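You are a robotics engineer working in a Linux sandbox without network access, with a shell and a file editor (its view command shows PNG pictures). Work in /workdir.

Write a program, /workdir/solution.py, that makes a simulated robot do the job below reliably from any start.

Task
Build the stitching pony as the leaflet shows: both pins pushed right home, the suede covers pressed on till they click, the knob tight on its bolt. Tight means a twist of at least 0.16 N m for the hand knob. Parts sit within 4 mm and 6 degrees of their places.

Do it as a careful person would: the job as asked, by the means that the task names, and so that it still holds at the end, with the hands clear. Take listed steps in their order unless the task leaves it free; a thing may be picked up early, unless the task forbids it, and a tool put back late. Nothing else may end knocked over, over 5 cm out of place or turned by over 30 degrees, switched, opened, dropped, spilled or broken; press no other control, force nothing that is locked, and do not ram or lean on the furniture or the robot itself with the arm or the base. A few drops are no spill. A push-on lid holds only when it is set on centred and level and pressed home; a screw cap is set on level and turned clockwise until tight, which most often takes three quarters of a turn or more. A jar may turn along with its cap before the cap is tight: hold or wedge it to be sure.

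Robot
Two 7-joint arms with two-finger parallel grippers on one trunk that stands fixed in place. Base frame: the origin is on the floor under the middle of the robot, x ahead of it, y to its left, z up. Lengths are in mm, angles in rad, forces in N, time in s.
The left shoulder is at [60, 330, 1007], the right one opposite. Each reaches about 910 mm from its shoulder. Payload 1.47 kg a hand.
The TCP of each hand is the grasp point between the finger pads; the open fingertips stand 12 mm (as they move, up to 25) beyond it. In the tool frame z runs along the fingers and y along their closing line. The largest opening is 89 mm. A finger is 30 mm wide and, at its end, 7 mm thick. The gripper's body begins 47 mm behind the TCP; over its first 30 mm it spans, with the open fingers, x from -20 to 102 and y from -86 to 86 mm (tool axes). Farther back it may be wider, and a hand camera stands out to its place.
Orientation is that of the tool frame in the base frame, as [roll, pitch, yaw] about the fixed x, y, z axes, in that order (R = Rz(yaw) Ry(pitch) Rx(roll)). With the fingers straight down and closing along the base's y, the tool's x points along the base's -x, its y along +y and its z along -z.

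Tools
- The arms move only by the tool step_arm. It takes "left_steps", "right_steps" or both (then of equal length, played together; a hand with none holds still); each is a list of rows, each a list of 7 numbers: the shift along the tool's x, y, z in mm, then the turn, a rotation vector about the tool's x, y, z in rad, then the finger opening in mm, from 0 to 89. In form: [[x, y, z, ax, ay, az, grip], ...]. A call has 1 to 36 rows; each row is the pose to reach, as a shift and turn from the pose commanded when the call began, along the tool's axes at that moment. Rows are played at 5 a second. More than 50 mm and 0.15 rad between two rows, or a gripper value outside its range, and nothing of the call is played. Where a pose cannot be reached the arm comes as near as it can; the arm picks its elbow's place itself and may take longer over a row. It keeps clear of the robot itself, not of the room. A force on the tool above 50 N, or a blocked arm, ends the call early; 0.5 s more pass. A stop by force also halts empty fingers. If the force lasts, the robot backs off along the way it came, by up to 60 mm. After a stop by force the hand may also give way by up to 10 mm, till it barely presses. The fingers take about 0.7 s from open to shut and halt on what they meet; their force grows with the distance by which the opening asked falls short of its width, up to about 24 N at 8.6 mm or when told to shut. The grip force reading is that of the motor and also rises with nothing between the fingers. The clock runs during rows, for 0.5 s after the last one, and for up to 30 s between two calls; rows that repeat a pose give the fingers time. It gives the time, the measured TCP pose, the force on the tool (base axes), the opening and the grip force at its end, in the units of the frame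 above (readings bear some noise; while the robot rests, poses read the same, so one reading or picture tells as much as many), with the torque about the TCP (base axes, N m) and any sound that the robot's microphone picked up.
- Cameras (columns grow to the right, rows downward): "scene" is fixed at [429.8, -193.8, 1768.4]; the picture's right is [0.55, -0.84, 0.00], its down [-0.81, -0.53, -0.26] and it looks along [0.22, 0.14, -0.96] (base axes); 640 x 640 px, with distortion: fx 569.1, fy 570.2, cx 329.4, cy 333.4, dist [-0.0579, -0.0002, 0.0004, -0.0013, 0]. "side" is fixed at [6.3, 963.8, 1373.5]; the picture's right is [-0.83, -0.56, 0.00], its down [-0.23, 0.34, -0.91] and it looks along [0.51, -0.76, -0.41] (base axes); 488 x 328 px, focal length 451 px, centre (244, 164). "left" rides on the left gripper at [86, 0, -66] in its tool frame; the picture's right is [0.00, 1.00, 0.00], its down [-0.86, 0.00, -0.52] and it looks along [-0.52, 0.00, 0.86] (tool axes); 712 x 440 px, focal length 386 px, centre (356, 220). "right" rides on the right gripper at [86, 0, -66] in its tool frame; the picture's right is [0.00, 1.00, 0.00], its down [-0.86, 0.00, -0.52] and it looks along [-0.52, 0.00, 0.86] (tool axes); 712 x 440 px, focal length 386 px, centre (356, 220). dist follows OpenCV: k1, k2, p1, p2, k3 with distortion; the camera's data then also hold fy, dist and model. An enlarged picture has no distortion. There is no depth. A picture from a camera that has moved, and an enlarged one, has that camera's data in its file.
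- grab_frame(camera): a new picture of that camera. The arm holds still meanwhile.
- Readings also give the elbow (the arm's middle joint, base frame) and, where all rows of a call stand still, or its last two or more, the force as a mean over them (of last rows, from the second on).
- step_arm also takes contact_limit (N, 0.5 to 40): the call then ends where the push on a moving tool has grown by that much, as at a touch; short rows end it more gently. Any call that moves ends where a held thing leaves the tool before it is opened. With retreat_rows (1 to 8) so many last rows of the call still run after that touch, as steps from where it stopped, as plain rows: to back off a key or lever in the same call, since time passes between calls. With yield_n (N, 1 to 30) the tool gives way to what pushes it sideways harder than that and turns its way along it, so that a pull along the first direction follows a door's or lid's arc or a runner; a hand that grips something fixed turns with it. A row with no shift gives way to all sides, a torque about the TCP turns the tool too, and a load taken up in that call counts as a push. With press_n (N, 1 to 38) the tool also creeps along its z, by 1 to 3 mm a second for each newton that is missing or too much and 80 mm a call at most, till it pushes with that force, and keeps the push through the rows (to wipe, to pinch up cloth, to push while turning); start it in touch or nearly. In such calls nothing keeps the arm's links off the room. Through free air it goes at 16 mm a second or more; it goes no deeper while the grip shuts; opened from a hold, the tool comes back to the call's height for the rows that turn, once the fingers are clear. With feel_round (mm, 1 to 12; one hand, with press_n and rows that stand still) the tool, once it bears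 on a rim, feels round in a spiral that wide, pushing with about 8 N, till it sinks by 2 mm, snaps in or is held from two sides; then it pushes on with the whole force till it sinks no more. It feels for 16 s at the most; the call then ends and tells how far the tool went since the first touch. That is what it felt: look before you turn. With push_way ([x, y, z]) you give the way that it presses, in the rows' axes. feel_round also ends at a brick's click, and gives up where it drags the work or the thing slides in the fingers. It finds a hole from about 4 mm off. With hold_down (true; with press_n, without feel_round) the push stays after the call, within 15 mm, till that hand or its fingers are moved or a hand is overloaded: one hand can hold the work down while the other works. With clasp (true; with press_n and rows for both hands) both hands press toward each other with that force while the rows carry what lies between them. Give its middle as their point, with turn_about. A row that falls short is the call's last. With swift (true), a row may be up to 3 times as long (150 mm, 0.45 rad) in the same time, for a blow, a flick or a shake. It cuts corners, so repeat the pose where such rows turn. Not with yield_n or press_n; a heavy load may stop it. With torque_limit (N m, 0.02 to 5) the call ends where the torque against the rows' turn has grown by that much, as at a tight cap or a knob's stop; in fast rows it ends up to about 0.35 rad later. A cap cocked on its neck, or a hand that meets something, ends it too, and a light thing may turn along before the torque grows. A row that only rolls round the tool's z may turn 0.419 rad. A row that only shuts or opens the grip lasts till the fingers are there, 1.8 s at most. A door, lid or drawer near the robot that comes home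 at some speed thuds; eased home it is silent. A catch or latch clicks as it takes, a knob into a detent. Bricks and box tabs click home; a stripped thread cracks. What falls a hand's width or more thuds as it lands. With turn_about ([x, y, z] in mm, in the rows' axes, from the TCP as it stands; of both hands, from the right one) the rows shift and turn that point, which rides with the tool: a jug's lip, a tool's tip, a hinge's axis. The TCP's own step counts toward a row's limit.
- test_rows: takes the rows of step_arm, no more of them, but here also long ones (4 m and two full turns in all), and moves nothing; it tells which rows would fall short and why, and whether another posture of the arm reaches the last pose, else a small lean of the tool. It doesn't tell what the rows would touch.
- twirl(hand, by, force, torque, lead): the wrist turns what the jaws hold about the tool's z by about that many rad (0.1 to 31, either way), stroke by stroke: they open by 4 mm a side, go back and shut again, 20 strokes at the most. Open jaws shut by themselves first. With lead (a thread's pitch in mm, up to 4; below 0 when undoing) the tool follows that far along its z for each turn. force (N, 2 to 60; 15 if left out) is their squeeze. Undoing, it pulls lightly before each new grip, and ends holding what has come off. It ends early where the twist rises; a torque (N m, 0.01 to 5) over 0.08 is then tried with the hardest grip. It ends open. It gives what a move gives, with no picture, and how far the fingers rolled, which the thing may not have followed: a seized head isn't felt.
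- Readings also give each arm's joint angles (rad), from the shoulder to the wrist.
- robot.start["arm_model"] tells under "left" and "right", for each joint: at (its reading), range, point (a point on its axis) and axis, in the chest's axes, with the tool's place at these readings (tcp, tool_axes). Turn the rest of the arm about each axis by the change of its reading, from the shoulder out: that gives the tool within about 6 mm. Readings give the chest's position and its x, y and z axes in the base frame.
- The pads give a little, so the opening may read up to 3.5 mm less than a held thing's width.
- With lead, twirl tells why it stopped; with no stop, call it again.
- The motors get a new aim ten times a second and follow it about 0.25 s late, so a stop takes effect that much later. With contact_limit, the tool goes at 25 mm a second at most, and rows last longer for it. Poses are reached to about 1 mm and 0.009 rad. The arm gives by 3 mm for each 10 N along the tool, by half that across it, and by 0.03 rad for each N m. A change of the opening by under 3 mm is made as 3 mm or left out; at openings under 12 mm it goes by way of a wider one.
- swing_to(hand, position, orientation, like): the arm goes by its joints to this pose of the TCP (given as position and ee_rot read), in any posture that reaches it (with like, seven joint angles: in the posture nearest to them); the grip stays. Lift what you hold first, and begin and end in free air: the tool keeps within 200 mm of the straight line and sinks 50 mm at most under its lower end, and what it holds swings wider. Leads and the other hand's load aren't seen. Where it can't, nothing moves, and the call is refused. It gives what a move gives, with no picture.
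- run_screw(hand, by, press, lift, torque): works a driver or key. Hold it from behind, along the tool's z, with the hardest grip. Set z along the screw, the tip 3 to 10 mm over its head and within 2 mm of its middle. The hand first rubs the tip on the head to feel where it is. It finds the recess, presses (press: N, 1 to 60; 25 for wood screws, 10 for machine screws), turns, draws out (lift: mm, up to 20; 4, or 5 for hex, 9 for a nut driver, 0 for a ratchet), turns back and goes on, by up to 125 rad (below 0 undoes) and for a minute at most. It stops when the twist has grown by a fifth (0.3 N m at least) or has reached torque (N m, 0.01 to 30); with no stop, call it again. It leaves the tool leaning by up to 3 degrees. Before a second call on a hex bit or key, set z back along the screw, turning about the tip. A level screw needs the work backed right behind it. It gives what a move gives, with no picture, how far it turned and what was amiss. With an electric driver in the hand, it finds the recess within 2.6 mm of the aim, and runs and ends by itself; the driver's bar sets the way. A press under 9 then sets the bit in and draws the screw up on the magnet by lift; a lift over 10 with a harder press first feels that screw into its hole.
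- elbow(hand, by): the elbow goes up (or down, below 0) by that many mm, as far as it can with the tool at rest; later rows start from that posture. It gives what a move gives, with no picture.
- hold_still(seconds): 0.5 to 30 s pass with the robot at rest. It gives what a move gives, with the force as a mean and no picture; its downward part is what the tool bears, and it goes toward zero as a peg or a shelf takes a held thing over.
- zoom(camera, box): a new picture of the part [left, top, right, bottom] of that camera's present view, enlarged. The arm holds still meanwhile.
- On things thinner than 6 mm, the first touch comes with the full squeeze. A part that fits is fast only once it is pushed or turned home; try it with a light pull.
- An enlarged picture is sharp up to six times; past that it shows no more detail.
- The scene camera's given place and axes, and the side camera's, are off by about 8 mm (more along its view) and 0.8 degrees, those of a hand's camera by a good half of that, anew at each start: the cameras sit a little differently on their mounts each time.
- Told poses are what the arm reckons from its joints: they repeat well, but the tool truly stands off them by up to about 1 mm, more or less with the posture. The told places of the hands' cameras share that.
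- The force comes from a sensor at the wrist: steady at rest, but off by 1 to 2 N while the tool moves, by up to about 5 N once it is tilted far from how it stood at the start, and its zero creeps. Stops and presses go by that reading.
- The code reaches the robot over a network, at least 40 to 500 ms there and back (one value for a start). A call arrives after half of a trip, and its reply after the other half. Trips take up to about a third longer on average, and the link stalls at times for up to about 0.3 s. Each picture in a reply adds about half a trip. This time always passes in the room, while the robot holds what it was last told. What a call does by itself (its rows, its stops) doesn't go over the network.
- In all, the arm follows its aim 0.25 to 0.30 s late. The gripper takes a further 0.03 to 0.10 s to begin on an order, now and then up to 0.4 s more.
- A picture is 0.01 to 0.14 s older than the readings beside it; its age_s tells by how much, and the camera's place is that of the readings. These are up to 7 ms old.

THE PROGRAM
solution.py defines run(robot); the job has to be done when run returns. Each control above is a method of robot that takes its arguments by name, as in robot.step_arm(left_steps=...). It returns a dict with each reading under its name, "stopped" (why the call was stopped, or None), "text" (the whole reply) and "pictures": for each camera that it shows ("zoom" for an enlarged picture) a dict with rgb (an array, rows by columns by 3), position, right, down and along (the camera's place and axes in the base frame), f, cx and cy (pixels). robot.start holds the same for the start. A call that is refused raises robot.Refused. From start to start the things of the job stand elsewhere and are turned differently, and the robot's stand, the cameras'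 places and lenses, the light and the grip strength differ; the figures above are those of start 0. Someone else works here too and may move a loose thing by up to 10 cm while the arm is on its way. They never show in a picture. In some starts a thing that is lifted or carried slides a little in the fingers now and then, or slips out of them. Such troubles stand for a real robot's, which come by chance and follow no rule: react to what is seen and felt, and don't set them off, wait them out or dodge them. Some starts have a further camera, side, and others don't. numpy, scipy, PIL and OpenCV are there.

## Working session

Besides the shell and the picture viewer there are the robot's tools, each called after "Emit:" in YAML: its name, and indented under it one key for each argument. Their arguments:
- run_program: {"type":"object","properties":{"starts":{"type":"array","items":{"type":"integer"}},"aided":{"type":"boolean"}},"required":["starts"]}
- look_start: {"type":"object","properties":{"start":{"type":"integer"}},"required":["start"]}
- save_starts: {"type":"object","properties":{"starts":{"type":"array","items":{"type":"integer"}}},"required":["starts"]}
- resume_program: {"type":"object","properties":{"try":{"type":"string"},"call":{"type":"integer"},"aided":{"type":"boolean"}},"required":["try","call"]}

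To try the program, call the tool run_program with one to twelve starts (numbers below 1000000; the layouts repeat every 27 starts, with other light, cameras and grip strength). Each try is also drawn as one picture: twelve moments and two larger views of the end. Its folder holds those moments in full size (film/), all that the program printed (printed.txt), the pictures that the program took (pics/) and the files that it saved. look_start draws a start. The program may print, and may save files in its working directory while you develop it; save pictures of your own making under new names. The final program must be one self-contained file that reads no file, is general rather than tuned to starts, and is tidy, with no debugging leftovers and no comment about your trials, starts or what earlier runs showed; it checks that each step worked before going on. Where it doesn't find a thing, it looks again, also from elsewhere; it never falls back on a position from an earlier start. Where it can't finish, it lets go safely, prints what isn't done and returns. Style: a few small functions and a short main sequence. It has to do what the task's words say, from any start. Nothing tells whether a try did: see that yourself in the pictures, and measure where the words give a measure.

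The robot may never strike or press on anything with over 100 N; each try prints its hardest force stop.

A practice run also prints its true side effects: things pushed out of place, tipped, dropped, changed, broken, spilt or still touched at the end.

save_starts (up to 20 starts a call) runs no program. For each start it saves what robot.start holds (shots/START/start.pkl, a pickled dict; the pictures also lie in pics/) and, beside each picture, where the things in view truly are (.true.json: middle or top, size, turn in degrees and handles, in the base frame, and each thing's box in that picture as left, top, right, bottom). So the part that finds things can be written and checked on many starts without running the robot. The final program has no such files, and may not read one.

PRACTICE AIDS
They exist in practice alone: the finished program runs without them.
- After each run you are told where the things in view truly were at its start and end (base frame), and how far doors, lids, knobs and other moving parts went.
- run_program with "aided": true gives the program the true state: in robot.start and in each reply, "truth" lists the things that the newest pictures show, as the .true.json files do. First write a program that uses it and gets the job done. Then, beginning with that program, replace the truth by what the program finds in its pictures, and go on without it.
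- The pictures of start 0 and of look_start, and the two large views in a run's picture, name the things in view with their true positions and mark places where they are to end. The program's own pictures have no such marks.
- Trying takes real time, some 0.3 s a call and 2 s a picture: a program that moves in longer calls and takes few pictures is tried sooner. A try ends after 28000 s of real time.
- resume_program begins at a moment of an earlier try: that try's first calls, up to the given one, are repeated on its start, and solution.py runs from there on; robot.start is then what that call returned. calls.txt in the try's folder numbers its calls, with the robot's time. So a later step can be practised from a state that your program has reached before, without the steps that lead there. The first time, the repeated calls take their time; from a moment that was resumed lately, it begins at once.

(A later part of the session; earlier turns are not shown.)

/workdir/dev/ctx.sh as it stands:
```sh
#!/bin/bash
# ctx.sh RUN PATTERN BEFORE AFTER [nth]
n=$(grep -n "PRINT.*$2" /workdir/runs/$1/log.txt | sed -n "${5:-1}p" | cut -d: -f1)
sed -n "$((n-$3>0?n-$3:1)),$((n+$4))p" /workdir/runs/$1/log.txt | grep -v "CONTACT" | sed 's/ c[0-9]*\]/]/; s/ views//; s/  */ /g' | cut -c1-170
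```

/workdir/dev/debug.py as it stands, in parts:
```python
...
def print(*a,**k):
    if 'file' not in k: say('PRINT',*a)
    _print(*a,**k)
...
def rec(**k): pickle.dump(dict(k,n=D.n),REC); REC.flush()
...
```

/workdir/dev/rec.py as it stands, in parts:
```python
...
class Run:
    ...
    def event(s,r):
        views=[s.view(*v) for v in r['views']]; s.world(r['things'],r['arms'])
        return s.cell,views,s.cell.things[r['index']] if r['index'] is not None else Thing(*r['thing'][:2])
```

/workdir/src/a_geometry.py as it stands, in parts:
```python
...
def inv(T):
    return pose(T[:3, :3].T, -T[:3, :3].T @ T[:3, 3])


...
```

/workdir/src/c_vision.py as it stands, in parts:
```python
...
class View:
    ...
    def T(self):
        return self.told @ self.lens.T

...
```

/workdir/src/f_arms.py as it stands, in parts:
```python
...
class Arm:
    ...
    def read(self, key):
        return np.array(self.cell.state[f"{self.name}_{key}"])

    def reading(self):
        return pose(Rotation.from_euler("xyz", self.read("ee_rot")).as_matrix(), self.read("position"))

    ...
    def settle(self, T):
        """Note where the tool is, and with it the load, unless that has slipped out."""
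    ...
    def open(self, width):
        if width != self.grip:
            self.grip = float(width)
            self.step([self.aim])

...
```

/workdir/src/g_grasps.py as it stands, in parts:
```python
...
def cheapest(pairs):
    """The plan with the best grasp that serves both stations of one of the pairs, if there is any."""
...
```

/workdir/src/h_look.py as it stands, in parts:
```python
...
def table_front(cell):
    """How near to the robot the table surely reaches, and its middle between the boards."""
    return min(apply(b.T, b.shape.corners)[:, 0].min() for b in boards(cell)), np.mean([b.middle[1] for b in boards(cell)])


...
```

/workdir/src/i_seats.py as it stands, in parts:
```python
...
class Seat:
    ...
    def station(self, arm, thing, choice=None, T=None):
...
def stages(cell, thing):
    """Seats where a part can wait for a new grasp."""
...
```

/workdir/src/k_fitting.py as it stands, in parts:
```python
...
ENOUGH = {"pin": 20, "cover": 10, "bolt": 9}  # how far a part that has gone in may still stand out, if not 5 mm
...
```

```bash
cd /workdir; cat src/g_grasps.py; cat dev/debug.py; cat dev/ed.py; cat dev/find2.py; cat dev/load2.py; cat dev/rec.py
```

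```text
# ---------------------------------------------------------------- choosing grasps

def spins(count, middle=None):
    turns = [turn(2 * np.pi * k / count * Z) for k in range(count)]
    return np.array(turns + ([] if middle is None else [T @ turn(np.pi * X, middle * Z) for T in turns]))


def across(degrees):
    return turn(rad(degrees) * Z)[:3, 0]


SYMMETRIES = {"base": spins(1), "spacer": spins(2), "jaw": spins(1), "pin": spins(18), "cover": spins(2), "bolt": spins(4),
              "washer": spins(18, 0), "knob": spins(6), "post": spins(12, 35), "wax": spins(18), "reel": spins(12, 23)}

# Where a part can be pinched: the point, the closing line, the width and a price.
PINCHES = {
    "base": [((x, 0, 46), Y, 75.5, abs(x) / 15) for x in (-30, 0, 30)] + [((0, s * 31.5, 48), Y, 12, 3) for s in SIDES]
            + [((s * 37.6, 0, 50), X, 12, 4) for s in SIDES],
    "spacer": [((0, 0, z), axis, width, 0) for z in (30, 46) for axis, width in ((Y, 50), (X, 30))] + [((0, 0, 28), Z, 56, 0)],
    "jaw": [((x, 0, z), Y, 50, abs(z - 105) / 50) for x, z in ((0, 65), (0, 90), (0, 115), (3, 140), (12, 160))]
           + [((0, y, 110), X, 16, 0.3) for y in (-15, 15)],
    "pin": [((0, 0, -11), Y, 18, 0), ((0, 0, 20), Y, 8, 1), ((0, 0, 38), Y, 8, 2)],
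    "cover": [((0, 0, 15), Y, 54.5, 0), ((0, 0, 15), X, 14.5, 0.3), ((0, 0, 12), Z, 24.4, 0.3)],
    "bolt": [((0, 0, -5.5), across(a), 22, 0) for a in range(0, 90, 15)] + [((0, 0, 35), across(a), 8, 1) for a in (0, 30, 60)],
    "washer": [((0, 0, 0), Y, 27.4, 0), ((11, 0, 0), Z, 5.6, 1)],
    "knob": [((0, 0, 19), axis, 35.8, 0) for axis in (X, Y)],
    "post": [((0, 0, z), Y, 10, 0) for z in (40, 58)],
    "wax": [((0, 0, 19), Y, 35.8, 0), ((0, 0, 21.5), Y, 35.8, 0.5)],
    "reel": [((0, 0, z), Y, 37, 0) for z in (23, 35)],
}
DEPTHS = {1.5: 4, 3.8: 1.2, 9: 0.3, 16: 0}
PLAY = 13
HOVER = 60


def opening(width):
    return int(min(width + PLAY, 89))


@functools.cache
def grasps(kind):
    """The tool poses in the part's frame at which the hand can come in and shut on it, with their widths and prices."""
    shape, found = SHAPES[kind], []
    for (point, axis, width, price), angle, roll, depth, aside in itertools.product(
            PINCHES[kind], rad(np.arange(0, 360, 15)), spins(2), DEPTHS, (-12, -7, 0, 7, 12)):
        T = frame(axis, X if axis[2] else Z, point) @ turn(angle * Z) @ frame(X, -Y) @ roll @ shift(aside, 0, depth - fingertip(width))
        coming = carry([T, T @ shift(0, 0, -25), T @ shift(0, 0, -HOVER)], hand_points(opening(width), 8)).reshape(-1, 3)
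        if shape.distance(coming).min() > 2.5 and shape.distance(apply(T, hand_points(round(width) + 2, 8))).min() > 0.3:
            found.append((T, width, price + DEPTHS[depth] + abs(aside) / 15))
    return tuple(np.array(column) for column in zip(*found))


class Station:
    """One arm's grasps on a part at one pose, which the part reaches or leaves by way of the given shift."""

    def __init__(self, arm, thing, T, way, choice=None):
        self.arm, self.way, self.stroke, self.obstacles = arm, way, 0, arm.cell.known(thing) + arm.other.claim
        local, self.widths, self.merits = choice or grasps(thing.kind)
        self.tools = (T @ SYMMETRIES[thing.kind])[:, None] @ local
        heights = (self.tools[..., 2, :3] @ palm(50).spread(40).T).min(-1) + self.tools[..., 2, 3] - TABLE
        self.prices = np.where(heights > 0, arm.chain.strain(self.tools), np.inf)
        self.sifted, self.checked = np.zeros((2, *self.prices.shape), bool)
        self.tightness = np.zeros(self.prices.shape)

    def squeeze(self, index, tools, points):
        """Raise the price of these grasps by how closely the hand's points pass the obstacles."""
        room = gap(carry(tools, points), self.obstacles, 10).reshape(np.size(index), -1).min(1)
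        tightness = np.maximum(3 / np.maximum(room, 0.4), self.tightness.flat[index])
        self.prices.flat[index] += np.where(room < 0.4, np.inf, tightness - self.tightness.flat[index])
        self.tightness.flat[index] = tightness

    def totals(self, other):
        return self.prices.min(0) + other.prices.min(0) + self.merits

    def sift(self, other):
        """Take a quick look at the room for the hand, for the grasps that might serve both stations."""
        fresh = (self.totals(other) < np.inf) & ~self.sifted
        for step, width in itertools.product((60, 20, 0), np.unique(self.widths)):
            some = np.flatnonzero(fresh & (self.prices < np.inf) & (self.widths == width))
            points = hand_points(opening(width), step) if step else fingertips(opening(width))
            for chunk in np.array_split(some, len(some) // 500 + 1) if len(some) else ():
                self.squeeze(chunk, self.tools.reshape(-1, 4, 4)[chunk], points)
        self.sifted |= fresh

    def path(self, tool):
        """The tool's poses on coming in empty, on turning to and fro if it has a stroke, and on leaving with the part."""
        turns = [tool @ turn(share * self.stroke * Z) for share in (0.5, 1, 0.5, 0) if self.stroke]
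        return [tool @ shift(0, 0, -HOVER), tool, *turns, shift(self.way) @ tool]

    def best(self, grasp):
        """The price and tool pose of the cheapest way to use the grasp, after a closer look at it."""
        index = self.prices[:, grasp].argmin(), grasp
        if not self.checked[index] and self.prices[index] < np.inf:
            self.checked[index], width = True, self.widths[grasp]
            hover, tool, *_, away = path = self.path(self.tools[index])
            flat = [np.ravel_multi_index(index, self.prices.shape)]
            self.squeeze(flat, [blend(tool, hover, k) for k in (0, 0.15, 0.4, 1)], hand_points(opening(width), 4))
            self.squeeze(flat, [blend(tool, away, k) for k in (0, 0.2, 0.5, 1)], hand_points(round(width), 4))
            swept = [T @ turn(angle * Z) for angle in np.arange(0, self.stroke + 0.1, 0.2) for T in (hover, tool)]
            wide = gap(carry([*swept, away], palm(opening(width)).skin), self.obstacles).min()
            tight = self.prices[index] == np.inf or wide < 5
            self.prices[index] += np.inf if tight else 15 / wide + self.arm.posture(path, self.obstacles)[0]
        return self.prices[index], self.tools[index]


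Plan = collections.namedtuple("Plan", "price arm width source start target end")


def cheapest(pairs):
    """The plan with the best grasp that serves both stations of one of the pairs, if there is any."""
    for a, b in pairs:
        a.sift(b)
        b.sift(a)
    best = None
    for count in range(300):
        a, b = min(pairs, key=lambda pair: pair[0].totals(pair[1]).min())
        grasp = a.totals(b).argmin()
        if a.totals(b)[grasp] >= (best.price - 0.6 - count / 30 if best else np.inf):
            break
        price, start = a.best(grasp)
        more, end = b.best(grasp) if price < np.inf else (0, None)
        if price + more + a.merits[grasp] < (best.price if best else np.inf):
            best = Plan(price + more + a.merits[grasp], a.arm, a.widths[grasp], a, start, b, end)
    return best
import os,sys,time,pickle,traceback
exec(open('/workdir/dev/truth.py').read())
np.set_printoptions(precision=1,suppress=True,linewidth=200)
class D: n=0; cell=None; depth=0; truth=[]; pics=0
LOG=open('log.txt','w')
def say(*a):
    print(f"[{D.n} {D.cell.state['clock']:.0f}s c{time.process_time():.0f}]"+' '*D.depth,*a,file=LOG,flush=True)
_print=print
def print(*a,**k):
    if 'file' not in k: say('PRINT',*a)
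    _print(*a,**k)
REC=open('rec.pkl','wb')
def rec(**k): pickle.dump(dict(k,n=D.n),REC); REC.flush()
def slim(cell): return {k:v for k,v in cell.state.items() if k.startswith(('left_','right_','clock'))}
def wrap(name,owner=None):
    def deco(f):
        old=getattr(owner,name) if owner else globals()[name]
        def new(*a,**k): return f(old,*a,**k)
        setattr(owner,name,new) if owner else globals().__setitem__(name,new)
    return deco
@wrap('call',Cell)
def _(old,cell,c,**k):
    D.n+=1; D.cell=cell; before={a.name:(a.joints,a.aim) for a in cell.arms}; t0=cell.state['clock']
    try: r=old(cell,c,**k)
    except Trouble as e: say('REFUSED',str(e)[:150]); rec(what='refused',control=c,args=k,before=before,text=str(e)); raise
    if r.get('pictures'): D.pics+=1; rec(what='picture',k=D.pics,cam=k['camera'],pic={a:b for a,b in list(r['pictures'].values())[0].items() if a!='rgb'},state=slim(cell))
    else: rec(what='move',control=c,args=k,before=before,state=slim(cell),dt=cell.state['clock']-t0,stopped=r['stopped'])
    if r.get('truth'): D.truth=r['truth']
    extra=' | '.join(l for l in r['text'].split('\n') if l and not l.startswith(('left_','right_','clock','chest','right joints','left joints','taken','truth')))
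    if extra and (c=='step_arm' or c=='swing_to' and r['stopped']): say('  >',extra.split('; the commanded')[0].replace('the force on the tool changed by as much as was asked','CONTACT')[:260])
    return r
def terr(t):
    c=[np.array(x['centre']) for x in D.truth if NAMES.get(x['name'])==t.kind]
    return f" true{t.middle-min(c,key=lambda p:norm(p-t.middle))}" if c else ''
def shot(views,things,tag,but=()):
    ims=[]
    for v in views[:4]:
        im=np.clip(255*(v.levels[0]/255.)**0.75,0,255).astype(np.uint8); im=cv2.resize(im,None,fx=1.5,fy=1.5,interpolation=cv2.INTER_CUBIC)
        for t,col in zip(things,((0,255,0),(0,200,255),(255,0,255),(255,255,0))*5):
            P=apply(t.T,t.shape.outline(apply(inv(t.T),v.eye))[:,:3])
            if not len(P): continue
            P=P[in_sight(P,v.eye,[o for o in D.cell.known(t,*but)+v.blockers])]; uv,z=v.project(P)
            for u in (uv[(z>20)&v.covers(uv)]+.5)*1.5-.5: cv2.circle(im,(int(u[0]*16),int(u[1]*16)),16,col,-1,cv2.LINE_AA,4)
        ims.append(im if im.shape[0]<=660 else cv2.resize(im,(im.shape[1]*660//im.shape[0],660),interpolation=cv2.INTER_AREA))
    if ims: cv2.imwrite(f'd{D.n:04d}_{tag}.jpg',np.hstack([np.pad(i,((0,660-i.shape[0]),(0,0),(0,0))) for i in ims])[...,::-1],[1,85])
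@wrap('__init__',View)
def _(old,v,*a,**k): old(v,*a,**k); v.k=D.pics
def pack(t): return (t.kind,t.T,t.place,t.sure,t.fast)
def dump(what,views,t,**k):
    c=D.cell; rec(what=what,views=[(v.k,v.lens.T,v.lens.kind) for v in views],things=[pack(x) for x in c.things],thing=pack(t),index=c.things.index(t) if t in c.things else None,truth=D.truth,arms=[(a.T,a.hold,a.span,a.load and c.things.index(a.load)) for a in c.arms],**k)
def delta(t,T0): return f"d{t.middle-apply(T0,t.shape.middle)} r{np.degrees(rotvec(t.T@inv(T0)))}"
def share(t,views): c,o=D.cell.looks_of(t); m=confirmed(c,views,o); return f"share {m.mean():.2f}/{len(m)}"
@wrap('find')
def _(old,kind,views,*a,**k):
    t,s=old(kind,views,*a,**k); dump('find',views,t,area=a[0],share=s); say('find',kind,t.middle,'up',t.T[2,:3].round(2).tolist(),f'{s:.2f}',len(views),'views'+terr(t))
    if D.depth and len(views)<=4: shot(views,[t],'find_'+kind.replace(' ','_'),[x for x in D.cell.things if x not in a[1]])
    return t,s
@wrap('recheck')
def _(old,cell,t,views,*a):
    T0=t.T; dump('recheck',views,t,weight=a[0],poses=a[1:])
    try: old(cell,t,views,*a)
    finally: say('recheck',t.kind,delta(t,T0),share(t,views),len(views),'views'+terr(t)); (shot(views,[t],'re_'+t.kind.replace(' ','_')) if t.place is None else 0)
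@wrap('see_load')
def _(old,arm,views,seat):
    t=arm.load; T0=t.T; dump('load',views,t,arm=arm.name); old(arm,views,seat); R=arm.T[:3,:3]
    say('load',t.kind,'tool d',(t.middle-apply(T0,t.shape.middle))@R,'r',np.degrees(rotvec(t.T@inv(T0)))@R,share(t,views),len(views),'views'+terr(t))
    shot(views,[t]+[x for x in D.cell.built('base',*RESTS) if norm(x.middle-t.middle)<300],'load_'+t.kind)
@wrap('push')
def _(old,arm,tool,axis,force,pace=1.6):
    r=old(arm,tool,axis,force,pace); e=arm.T[:3,3]-tool[:3,3]
    say(f'push {force} short {-e@axis:.1f} side',e-axis*(e@axis),'F',arm.read('force'),'w',arm.read('width')); return r
@wrap('click')
def _(old,arm,t,tool,axis,reach):
    r=old(arm,t,tool,axis,reach); say('click',r,t.fast,'short %.1f'%((tool-arm.T)[:3,3]@axis),'F',arm.read('force')); return r
@wrap('start_thread')
def _(old,arm,idle):
    r=old(arm,idle); say('thread',r,'idle',idle,'F',arm.read('force')); return r
@wrap('screw')
def _(old,arm,angle,*a,**k):
    r=old(arm,angle,*a,**k); say(f"screw {angle:.2f} -> {r[0]:.2f} Mz {arm.read('moment')@arm.T[:3,2]:.3f} F",arm.read('force')@arm.T[:3,:3],'w',arm.read('width'),'at',arm.T[:3,3],'q7',arm.joints[6].round(2),'elbow',arm.read('elbow')); return r
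@wrap('grip')
def _(old,plan,t):
    say('grip',t.kind,plan.arm.name,f'price {plan.price:.1f} w {plan.width}','z',plan.start[:3,2].round(2).tolist(),'->',plan.end[:3,2].round(2).tolist(),'local',(inv(t.T)@plan.start)[:3,3])
    try: return old(plan,t)
    finally: say(' width',plan.arm.read('width'),'F',plan.arm.read('force'))
@wrap('withdraw')
def _(old,arm,t,seat):
    old(arm,t,seat); say(f'rest {t.kind} short {seat.short(t):.1f} fast {t.fast}')
@wrap('swing',Arm)
def _(old,arm,goal):
    t=arm.cell.state['clock']; old(arm,goal); e=np.abs(arm.joints-goal).max()
    d=norm(arm.chain.forward(arm.joints)[1]-arm.chain.forward(goal)[1],axis=1).max()
    if d>60: say(f'swing {arm.name} ended {e:.1f} rad, {d:.0f} mm off')
def nest(name):
    @wrap(name)
    def _(old,*a,**k):
        say(name.upper(),*[x.kind if isinstance(x,(Thing,Seat)) else x for x in a if isinstance(x,(Thing,Seat,str))],*[f'STAGE {x.T[:3,3]} up{x.T[2,:3]}' for x in a if isinstance(x,Seat) and x.carrier is not D.cell.base]); D.depth+=1
        try: return old(*a,**k)
        finally: D.depth-=1
for name in ('locate','put','steady','press','tighten','set_down','clear_hands','install','lay_base'): nest(name)
def keep(cell):
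    T=cell.things
    pickle.dump(dict(n=D.n,things=[(t.kind,t.T,t.place,t.sure,t.fast) for t in T],arms=[(a.lens.T,a.lens.grey,a.grip,a.mount,a.aim) for a in cell.arms],scene=(cell.scene.lens.T,cell.scene.lens.grey),start=D.start,state={k:v for k,v in cell.state.items() if k!='pictures'}),open(f'ck{D.n}.pkl','wb'))
    say('checkpoint',D.n)
def restore(robot,path):
    d=pickle.load(open(path,'rb')); now=dict(robot.start); robot.start.update(d['start']); D.start=d['start']; cell=D.cell=Cell(robot); D.n=d['n']; cell.state.update(d['state']); cell.state.update(now)
    for k,T,p,s,f in d['things']: t=Thing(k,T); t.place,t.sure,t.fast=p,s,f; cell.things.append(t)
    cell.base=cell.things[0]; cell.front=table_front(cell)[0]; [cell.add(t,t.place) for t in cell.built(*RESTS)[:1]]; cell.scene.lens.T,cell.scene.lens.grey=d['scene']
    for a,x in zip(cell.arms,d['arms']): a.lens.T,a.lens.grey,a.grip,a.mount,a.aim=x; a.T=a.reading()
    return cell
@wrap('clear_hands')
def _(old,cell):
    D.troubles=getattr(D,'troubles',0)+1
    if D.troubles>getattr(D,'most',14) or cell.state['clock']>3000: raise SystemExit('dev stop')
    old(cell)
@wrap('persist')
def _(old,cell,step,*a):
    if getattr(D,'resumed',0) and (step is survey or a and not cell.loose(*a)): return
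    if getattr(D,'stop',None) in a: raise Trouble('dev stop')
    old(cell,step,*a); keep(cell)
@wrap('run')
def _(old,robot):
    global Cell
    if RESUME:
        cell=restore(robot,RESUME); rec(what='start',start=D.start); D.resumed=1; Cell=lambda r:cell
    else:
        rec(what='start',start={k:v for k,v in robot.start.items() if k!='truth'}); D.start={k:v for k,v in robot.start.items() if k!='truth'}; D.cell=type('C',(),dict(state=robot.start))
    try: old(robot)
    except SystemExit: _print('DEV STOP')
    except Exception: say(traceback.format_exc()); _print('CRASH',traceback.format_exc()[-300:])
    import resource; _print('cpu',round(time.process_time()),'MB',resource.getrusage(0).ru_maxrss//1024)
RESUME=None
def sub(f,a,b,n=1):
    s=open('/workdir/src/'+f.replace('.py','')+'.py').read(); assert s.count(a)>=1,(f,a); open('/workdir/src/'+f.replace('.py','')+'.py','w').write(s.replace(a,b) if n==0 else s.replace(a,b,n))
def between(f,a,b,new):
    s=open('/workdir/src/'+f.replace('.py','')+'.py').read(); i=s.index(a); j=s.index(b,i+1) if b else len(s); open('/workdir/src/'+f.replace('.py','')+'.py','w').write(s[:i]+new+s[j:])
exec(open('/workdir/dev/rec.py').read())
import sys,time
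np.set_printoptions(precision=1,suppress=True,linewidth=200)
def tru(truth,t):
    c=[np.array(x['centre']) for x in truth if NAMES.get(x['name'])==t.kind]
    if not c: return np.full(3,np.nan)
    m=t.middle; return m-min(c,key=lambda p:norm(p-m))
for run in sys.argv[1:]:
    R=Run(run)
    for r in R.recs:
        if r['what']!='find' or r['thing'][0] not in RESTS or len(r['views'])>2: continue
        if r['share']>0.84 and norm(tru(r['truth'],Thing(*r['thing'][:2])))<2.5: continue
        cell,views,t=R.event(r); mine=min(cell.loose(t.kind),key=lambda x:norm(x.middle-t.middle)); copy,others=cell.looks_of(mine); rng=np.random.default_rng(0)
        def ev(x): m=confirmed(x,views,others); return f"{m.mean():.2f} e{(m-.45).sum():.0f} err {norm(tru(r['truth'],x)):.1f}"
        out=f"{run[:3]} {run[9:]} {r['n']} {t.kind}: was {ev(t)}"
        H=[copy.at(b.T@place) for kind,place,_ in HOLDERS.get(t.kind,()) for b in cell.loose(kind)]
        H=[h for h in H if norm(h.middle-copy.middle)<25]
        if H: a,_=find(t.kind,views,r['area'],others,rng,[t.at(t.T)]+H,0); out+=f" | holder {ev(a)}"
        SURE=2; a,_=find(t.kind,views,r['area'],others,rng,[t.at(t.T)],1); SURE=0.6; out+=f" | more {ev(a)} rot {np.degrees(np.arccos(abs(a.T[:3,2]@t.T[:3,2]).clip(0,1))):.0f}"
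        print(out,flush=True)
exec(open('/workdir/dev/rec.py').read())
import sys
np.set_printoptions(precision=1,suppress=True,linewidth=200)
def tru(truth,t):
    c=[np.array(x['centre']) for x in truth if NAMES.get(x['name'])==t.kind]
    if not c: return np.full(3,np.nan)
    m=t.middle; return m-min(c,key=lambda p:norm(p-m))
for run in sys.argv[1:]:
    R=Run(run); last=-99
    for r in R.recs:
        if r['what']!='load' or r['thing'][0]=='base': continue
        fresh=r['n']-last>9; last=r['n']
        cell,views,thing=R.event(r); arm=getattr(cell,r['arm'])
        pads,others=(fingertip(arm.span)-8)*Z,cell.known(arm.load)
        slips=[np.eye(4)]+[turn(s*angle*Y,pads) for s in SIDES for angle in (0.15,0.35)]+[shift(6*s*way) for s in SIDES for way in (X,Z)]
        skew=0.003 if thing.kind in("spacer","jaw","cover") else 0.03
        weight=trust((skew,0.12,skew),(3,0.5,3),arm.T,apply(arm.T,pads)-thing.middle)
        kept=best_fit([thing.at(thing.T)],views,20*weight,FINE,others)
        if kept.share>0.66: continue
        down=unit(arm.T[2,:3]*(-1,0,-1))
        slips+=[shift(by*down) for by in (12,18,24,30,36)]
        wide=best_fit([thing.at(arm.T@s@arm.hold) for s in slips],views,weight,FINE,others)
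        wide=best_fit([wide.thing],views,weight,FINE,others)
        own=[(confirmed(m.thing,views[:1],others)-0.45).sum() for m in (kept,wide)]
        mv=moved(wide.thing,thing)
        print(run,r['n'],thing.kind,'*' if fresh else ' ',len(views),f'kept {kept.share:.2f} {norm(tru(r["truth"],kept.thing)):.1f} wide {wide.share:.2f} {norm(tru(r["truth"],wide.thing)):.1f} gain {wide.evidence-kept.evidence:.0f} own {own[1]-own[0]:.0f} move {norm(mv[3:]):.1f} rot {np.degrees(norm(mv[:3])):.0f}',flush=True)
exec(open('/workdir/dev/pics.py').read())
def records(run):
    out=[]
    with open(f'/workdir/runs/{run}/rec.pkl','rb') as f:
        while 1:
            try: out.append(pickle.load(f))
            except EOFError: return out
class Run:
    def __init__(s,run):
        s.run=run; s.recs=records(run); s.start=s.recs[0]['start']; s.cell=Cell(types.SimpleNamespace(start=s.start))
        s.pics={r['k']:r for r in s.recs if r['what']=='picture'}
        s.files=sorted([f for f in glob.glob(f'/workdir/runs/{run}/pics/*.png') if '/000_' not in f],key=lambda f:int(f.split('/')[-1].split('_')[0]))[-len(s.pics):] if s.pics else []
        cks=sorted(glob.glob(f'/workdir/runs/{run}/ck*.pkl'))
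        s.ck=pickle.load(open(cks[0],'rb')) if cks else None
    def view(s,k,T,kind='lens'):
        r=s.pics[k]; c=s.cell; c.state.update(r['state'])
        for a in c.arms: a.T=a.reading()
        p=dict(r['pic'],rgb=cv2.imread(s.files[k-1])[...,::-1]); L=lens(); L.T,L.kind=T,kind
        if r['cam']=='scene': v=View(p,L,c.left.body()+c.right.body()); L.grey=s.ck and s.ck['scene'][1]
        else:
            a=getattr(c,r['cam']); v=View(p,L); a.T=v.told@inv(a.mount); v.blockers=a.body()[2:]+a.other.body(); L.grey=s.ck and s.ck['arms'][a is c.right][1]
        v.rgb,v.cam=p['rgb'],r['cam']; return v
    def world(s,things,arms=()):
        c=s.cell; c.things=[]
        for k,T,p,su,f in things:
            if k=='clutter': continue
            t=Thing(k,T); t.place,t.sure,t.fast=p,su,f; c.things.append(t)
        c.base=c.loose('base')[0] if c.loose('base') else c.built('base')[0]
        for t in c.built(*RESTS)[:1]: c.add(t,t.place)
        for a,(T,hold,span,load) in zip(c.arms,arms): a.T,a.hold,a.span,a.load=T,hold,span,c.things[load] if load is not None else None
    def event(s,r):
        views=[s.view(*v) for v in r['views']]; s.world(r['things'],r['arms'])
        return s.cell,views,s.cell.things[r['index']] if r['index'] is not None else Thing(*r['thing'][:2])
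```

```bash
cd /workdir
bash dev/ctx.sh 041_start200 "SET_DOWN" 14 14 | cut -c1-230; echo; bash dev/ctx.sh 041_start57 "SET_DOWN" 6 14 | cut -c1-230
```

```text
[3 7s] find board [ 568.2 -400.2 744.4] up [-0.0, -0.0, 1.0] 0.88 1
[3 7s] find board [585.6 188.6 744.5] up [-0.0, -0.0, 1.0] 0.59 1
[3 7s] find base [ 651. -135.9 768.9] up [-0.0, -0.0, 1.0] 0.90 1 true[-19. -8.9 -0.1]
[3 7s] find leaflet [ 993.8 -130.1 874. ] up [-0.0, -0.0, 1.0] 0.82 1
[33 39s] find base [ 670.1 -127.6 768.9] up [0.0, -0.0, 1.0] 0.87 16 true[ 0.1 -0.6 -0.1]
[33 39s] find parts board [ 584.7 -391.1 753.9] up [-0.0, -0.0, 1.0] 0.82 8 true[-0.3 -1.1 -0.1]
[33 39s] find jaw board [604.4 198. 758.4] up [-0.0, 0.0, 1.0] 0.73 8 true[ 0.4 -0. 0.4]
[33 39s] find leaflet [1008.9 -124.2 875.7] up [0.0, -0.0, 1.0] 0.74 16
[33 39s] find jaw [632. 195.6 845.2] up [-0.0, 0.0, 1.0] 0.81 15 true[ 1. -0.4 1.2]
[33 39s] find jaw [722.2 306.8 752.7] up [-1.0, -0.0, 0.04] 0.78 15 true[ 1.2 -0.2 -0.3]
[33 39s] find spacer [ 762.6 -309.5 767.7] up [-0.0, 0.0, 1.0] 0.88 15 true[-0.4 -1.5 -0.3]
[33 39s] find cover [608.5 72.3 754.7] up [0.96, 0.27, 0.08] 0.78 15 true[ 0.5 0.3 -0.3]
[33 39s] find cover [744.6 90.9 752.5] up [0.98, -0.1, 0.18] 0.83 15 true[ 0.6 -0.1 -0.5]
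[33 39s] find knob [ 582. -356.6 762.1] up [-0.02, -0.02, 1.0] 0.79 15 true[-0. -0.6 0.1]

[3 7s] find board [678.7 225.7 744.5] up [0.0, 0.0, 1.0] 0.72 1
[3 7s] find board [ 671.5 -315.6 744.6] up [0.0, -0.0, 1.0] 0.82 1
[3 7s] find base [705. -37.9 769. ] up [-0.0, 0.0, 1.0] 0.81 1 true[-3. 0.1 0. ]
[3 7s] find leaflet [1059.7 -149.6 874. ] up [-0.0, 0.0, 1.0] 0.71 1
[33 40s] find base [707.9 -39. 768.6] up [-0.0, -0.0, 1.0] 0.89 16 true[-0.1 -1. -0.4]
[33 40s] find parts board [ 673.3 -313.6 753.6] up [-0.0, -0.0, 1.0] 0.77 8 true[ 0.3 -1.6 -0.4]
[33 40s] find jaw board [683.6 219.2 757.5] up [0.0, -0.0, 1.0] 0.72 8 true[-0.4 -0.8 -0.5]
[33 40s] find leaflet [1058.2 -156.5 875. ] up [-0.0, 0.0, 1.0] 0.76 16
[33 40s] find jaw [708.1 198.9 843.4] up [-0.0, 0.0, 1.0] 0.85 15 true[ 0.1 -0.1 -0.6]
[33 40s] find jaw [768.4 283. 843.5] up [-0.0, -0.0, 1.0] 0.85 15 true[ 0.4 0. -0.5]
[33 40s] find spacer [ 817.8 -247.4 776.6] up [0.01, 0.01, 1.0] 0.88 15 true[ 0.8 -1.4 -0.4]
[33 40s] find cover [858.5 203.7 746.2] up [1.0, -0.01, 0.02] 0.75 15 true[ 0.5 -0.3 -0.8]
[33 40s] find cover [684.1 134.2 760.3] up [-0.02, 0.01, 1.0] 0.80 15 true[ 0.1 -0.8 -0.7]
[33 40s] find knob [ 658.8 -310.3 762.5] up [-0.02, -0.04, 1.0] 0.81 15 true[-0.2 -1.3 0.5]
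```

```bash
cd /workdir; cat dev/ctx.sh; grep -n "SET_DOWN" runs/041_start200/log.txt runs/041_start57/log.txt; grep -n -B12 -A14 "SET_DOWN" runs/041_start200/log.txt | cut -c1-220; echo; grep -n -B6 -A14 "SET_DOWN" runs/041_start57/log.txt | cut -c1-220
```

```text
#!/bin/bash
# ctx.sh RUN PATTERN BEFORE AFTER [nth]
n=$(grep -n "PRINT.*$2" /workdir/runs/$1/log.txt | sed -n "${5:-1}p" | cut -d: -f1)
sed -n "$((n-$3>0?n-$3:1)),$((n+$4))p" /workdir/runs/$1/log.txt | grep -v "CONTACT" | sed 's/ c[0-9]*\]/]/; s/ views//; s/  */ /g' | cut -c1-170
runs/041_start200/log.txt:189:[362 529s c81]  SET_DOWN
runs/041_start57/log.txt:276:[517 723s c108]  SET_DOWN
177-[348 507s c79]   recheck base d[-0.1 -0.  -0.1] r[-0.  0. -0.] share 0.80/1527 3 views true[ 0.1 -0.6  1.3]
178-[348 507s c79]   recheck jaw d[-1.2 -0.1  0.1] r[-0.1 -0.7  0.3] share 0.83/327 3 views true[-0.6  0.   1.4]
179-[348 507s c80]   load cover tool d [-0.1 -0.  -0.1] r [ 0. -0. -0.] share 0.63/287 3 views true[-0.2  1.7  0.5]
180-[350 511s c80]     > stopped in row 9 (left hand): CONTACT
181-[350 511s c80]   push 10 short 19.0 side [ 1.2 -0.2 -0. ] F [-0.4  0.5  1.8] w 55.6
182-[354 512s c80]   recheck base d[-0.1  0.2  0.2] r[0.1 0.  0. ] share 0.80/1488 3 views true[-0.  -0.4  1.5]
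183-[354 512s c80]   recheck jaw d[-1.2  0.1  0. ] r[-0.1 -0.7  0.4] share 0.80/302 3 views true[-0.7  0.2  1.5]
184-[354 512s c81]   load cover tool d [ 0.2 -0.  -0.1] r [ 0.  -0.3 -0. ] share 0.62/274 3 views true[0.4 1.6 0.9]
185-[356 517s c81]     > stopped in row 9 (left hand): CONTACT
186-[356 517s c81]   push 10 short 18.9 side [ 0.5  0.  -0. ] F [-0.8  0.1  1.5] w 55.6
187-[358 519s c81] PRINT Starting this step afresh: the cover doesn't go in
188-[358 519s c81] CLEAR_HANDS
189:[362 529s c81]  SET_DOWN
190-[363 533s c81]     > stopped in row 19 (left hand): CONTACT
191-[366 539s c81] LOCATE base
192-[370 544s c82]  find base [509.4 -98.9 849.2] up [-0.0, -0.01, 1.0] 0.84 2 views true[-0.6 -0.9 80.2]
193-[370 544s c82] INSTALL cover
194-[370 544s c82]  LOCATE cover
195-[375 550s c83]   find cover [ 507.3 -103.2  961.5] up [-0.07, 0.12, 0.99] 0.00 2 views true[  2.3  98.8 196.5]
196-[383 561s c85]   find cover [ 503.7 -201.8  767.4] up [0.99, -0.0, 0.11] 0.75 4 views true[-1.3  0.2  2.4]
197-[389 572s c86]   find cover [ 504.4 -201.4  767.2] up [1.0, 0.03, 0.07] 0.83 2 views true[-0.6  0.6  2.2]
198-[389 572s c87]  grip cover right price 6.5 w 54.5 z [0.01, 0.32, -0.95] -> [-0.0, 0.97, 0.26] local [20.4 -0.  22. ]
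199-[395 581s c87]  recheck cover d[-0.  -0.3 -0.5] r[ 0.3  0.3 -0.3] share 0.78/206 1 views true[-0.6  0.2  1.7]
200-[398 586s c87]   width 53.2 F [ 0.7  1.  -0.4]
201-[399 588s c87]  PUT cover
202-[409 598s c88]   recheck base d[ 0.   0.3 -0.5] r[-0.1 -0.6 -0.1] share 0.83/1513 3 views true[-1.  -0.5  0.6]
203-[409 598s c88]   recheck jaw d[0.  0.2 0.2] r[-0.1  0.  -0.1] share 0.85/369 3 views true[-1.3  0.5  0.9]

270-[507 706s c107]   recheck jaw d[-0.2 -1.4 -0.1] r[ 0.8 -0.  -0.2] share 0.91/101 3 views true[-0.7  1.1  0. ]
271-[507 706s c108]   load bolt tool d [0.3 0.1 0.4] r [-0.   0.6 -0. ] share 0.67/225 3 views true[-3.4  0.9  0.3]
272-[509 711s c108]     > stopped in row 8 (left hand): CONTACT
273-[510 712s c108]   push 6 short 79.5 side [ 0.8 -0.   0.6] F [-0.8  2.4  0. ] w 21.6
274-[512 714s c108] PRINT Starting this step afresh: the bolt doesn't go in
275-[512 714s c108] CLEAR_HANDS
276:[517 723s c108]  SET_DOWN
277-[519 732s c108]     > stopped in row 15 (left hand): CONTACT
278-[523 738s c108] LOCATE base
279-[528 744s c109]  find base [716.8 -54.7 849.6] up [-0.0, -0.0, 1.0] 0.86 2 views true[-0.2  0.3 80.6]
280-[528 744s c109] INSTALL bolt
281-[528 744s c109]  LOCATE bolt
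282-[537 759s c111]   find bolt [711.2  57.9 762.1] up [0.11, -0.99, -0.01] 0.77 2 views true[-0.8 -0.1  0.1]
283-[537 759s c111]  grip bolt left price 7.7 w 22 z [0.15, -0.25, -0.96] -> [0.24, -0.26, -0.93] local [  4.4 -16.6 -22.5]
284-[540 765s c111]  recheck bolt d[-0.   0.2 -0.1] r[-0.4  0.   1. ] share 0.82/141 1 views true[-0.8  0.   0. ]
285-[543 769s c111]   width 21.6 F [-1.4 -0.3  2.3]
286-[544 771s c111]  PUT bolt
287-[551 778s c113]   recheck base d[-0.1 -0.8  1.3] r[-0.6 -0.1 -0.1] share 0.88/2211 3 views true[-0.4 -0.2  0.4]
288-[551 778s c113]   recheck jaw d[-0.  -0.3 -0.1] r[ 0.2 -0.1  0.1] share 0.92/182 3 views true[-0.9 -0.5  0.2]
289-[551 778s c113]   load bolt tool d [1.3 0.3 0. ] r [-0.  -0.5 -0.5] share 0.86/421 3 views true[-0.2  0.6  0.1]
290-[551 778s c113]   STEADY base
```

```bash
cd /workdir; export OMP_NUM_THREADS=1 OPENBLAS_NUM_THREADS=1; cat dev/pics.py | head -20; cat > /tmp/sd.py <<'E'
exec(open('/workdir/dev/rec.py').read())
import sys
np.set_printoptions(precision=2,suppress=True,linewidth=200)
for run,n in (("041_start200",354),("041_start57",507)):
    R=Run(run)
    r=[r for r in R.recs if r['what']=='load' and r['n']==n][-1]
    cell,views,thing=R.event(r); arm=getattr(cell,r['arm']); cell.front=table_front(cell)[0]
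    m=[r for r in R.recs if r['what']=='move' and r['n']<=n+8+2*(n==507)][-1]; cell.state.update(m['state'])
    for a in cell.arms: a.T=a.aim=a.reading()
    arm.settle(arm.T)
    print(run, 'tool z',arm.T[:3,2],'hold',inv(arm.hold), arm.span)
    choice=(inv(arm.hold)[None], np.array([arm.span]), np.zeros(1))
    seats={seat.station(arm, thing, choice): seat for seat in stages(cell, thing)}
    print(len(seats), sum(s.prices.min()<np.inf for s in seats))
    p=cheapest([(s,s) for s in seats]); print(p and p.price, sum(s.prices.min()<np.inf for s in seats), sum(s.checked.any() for s in seats))
E
python3 /tmp/sd.py
```

```text
exec(open('/workdir/dev/sv.py').read())
def crop(v,things,c,radius,size):
    (u,w),z=v.project(c); h=radius*v.f/max(z,20); s=size/2/h; M=np.array([[s,0,size/2-s*u],[0,s,size/2-s*w]])
    im=cv2.warpAffine(np.clip(255*(v.rgb/255.)**0.75,0,255).astype(np.uint8),M,(size,size),flags=cv2.INTER_CUBIC)
    for t,col in zip(things,((0,255,0),(0,200,255),(255,0,255),(255,255,0))*5):
        P=apply(t.T,t.shape.outline(apply(inv(t.T),v.eye))[:,:3])
        if not len(P): continue
        P=P[in_sight(P,v.eye,[o for o in things if o is not t]+v.blockers)]; uv,z=v.project(P)
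        for p in uv[z>20]@M[:,:2].T+M[:,2]:
            if abs(p).max()<2000: cv2.circle(im,(int(p[0]*16),int(p[1]*16)),16,col,-1,cv2.LINE_AA,4)
    return im
041_start200 tool z [-0.   -0.85 -0.53] hold [[ 0.52  0.   -0.85 18.01]
 [-0.   -1.   -0.   -0.05]
 [-0.85  0.   -0.52 14.37]
 [ 0.    0.    0.    1.  ]] 54
252 42
14.489869453529924 23 41
041_start57 tool z [ 0.22 -0.44 -0.87] hold [[ -0.42   0.26  -0.87  14.71]
 [ -0.1   -0.97  -0.24   3.87]
 [ -0.9   -0.01   0.43 -25.57]
 [  0.     0.     0.     1.  ]] 22
157 44
None 0 0
```

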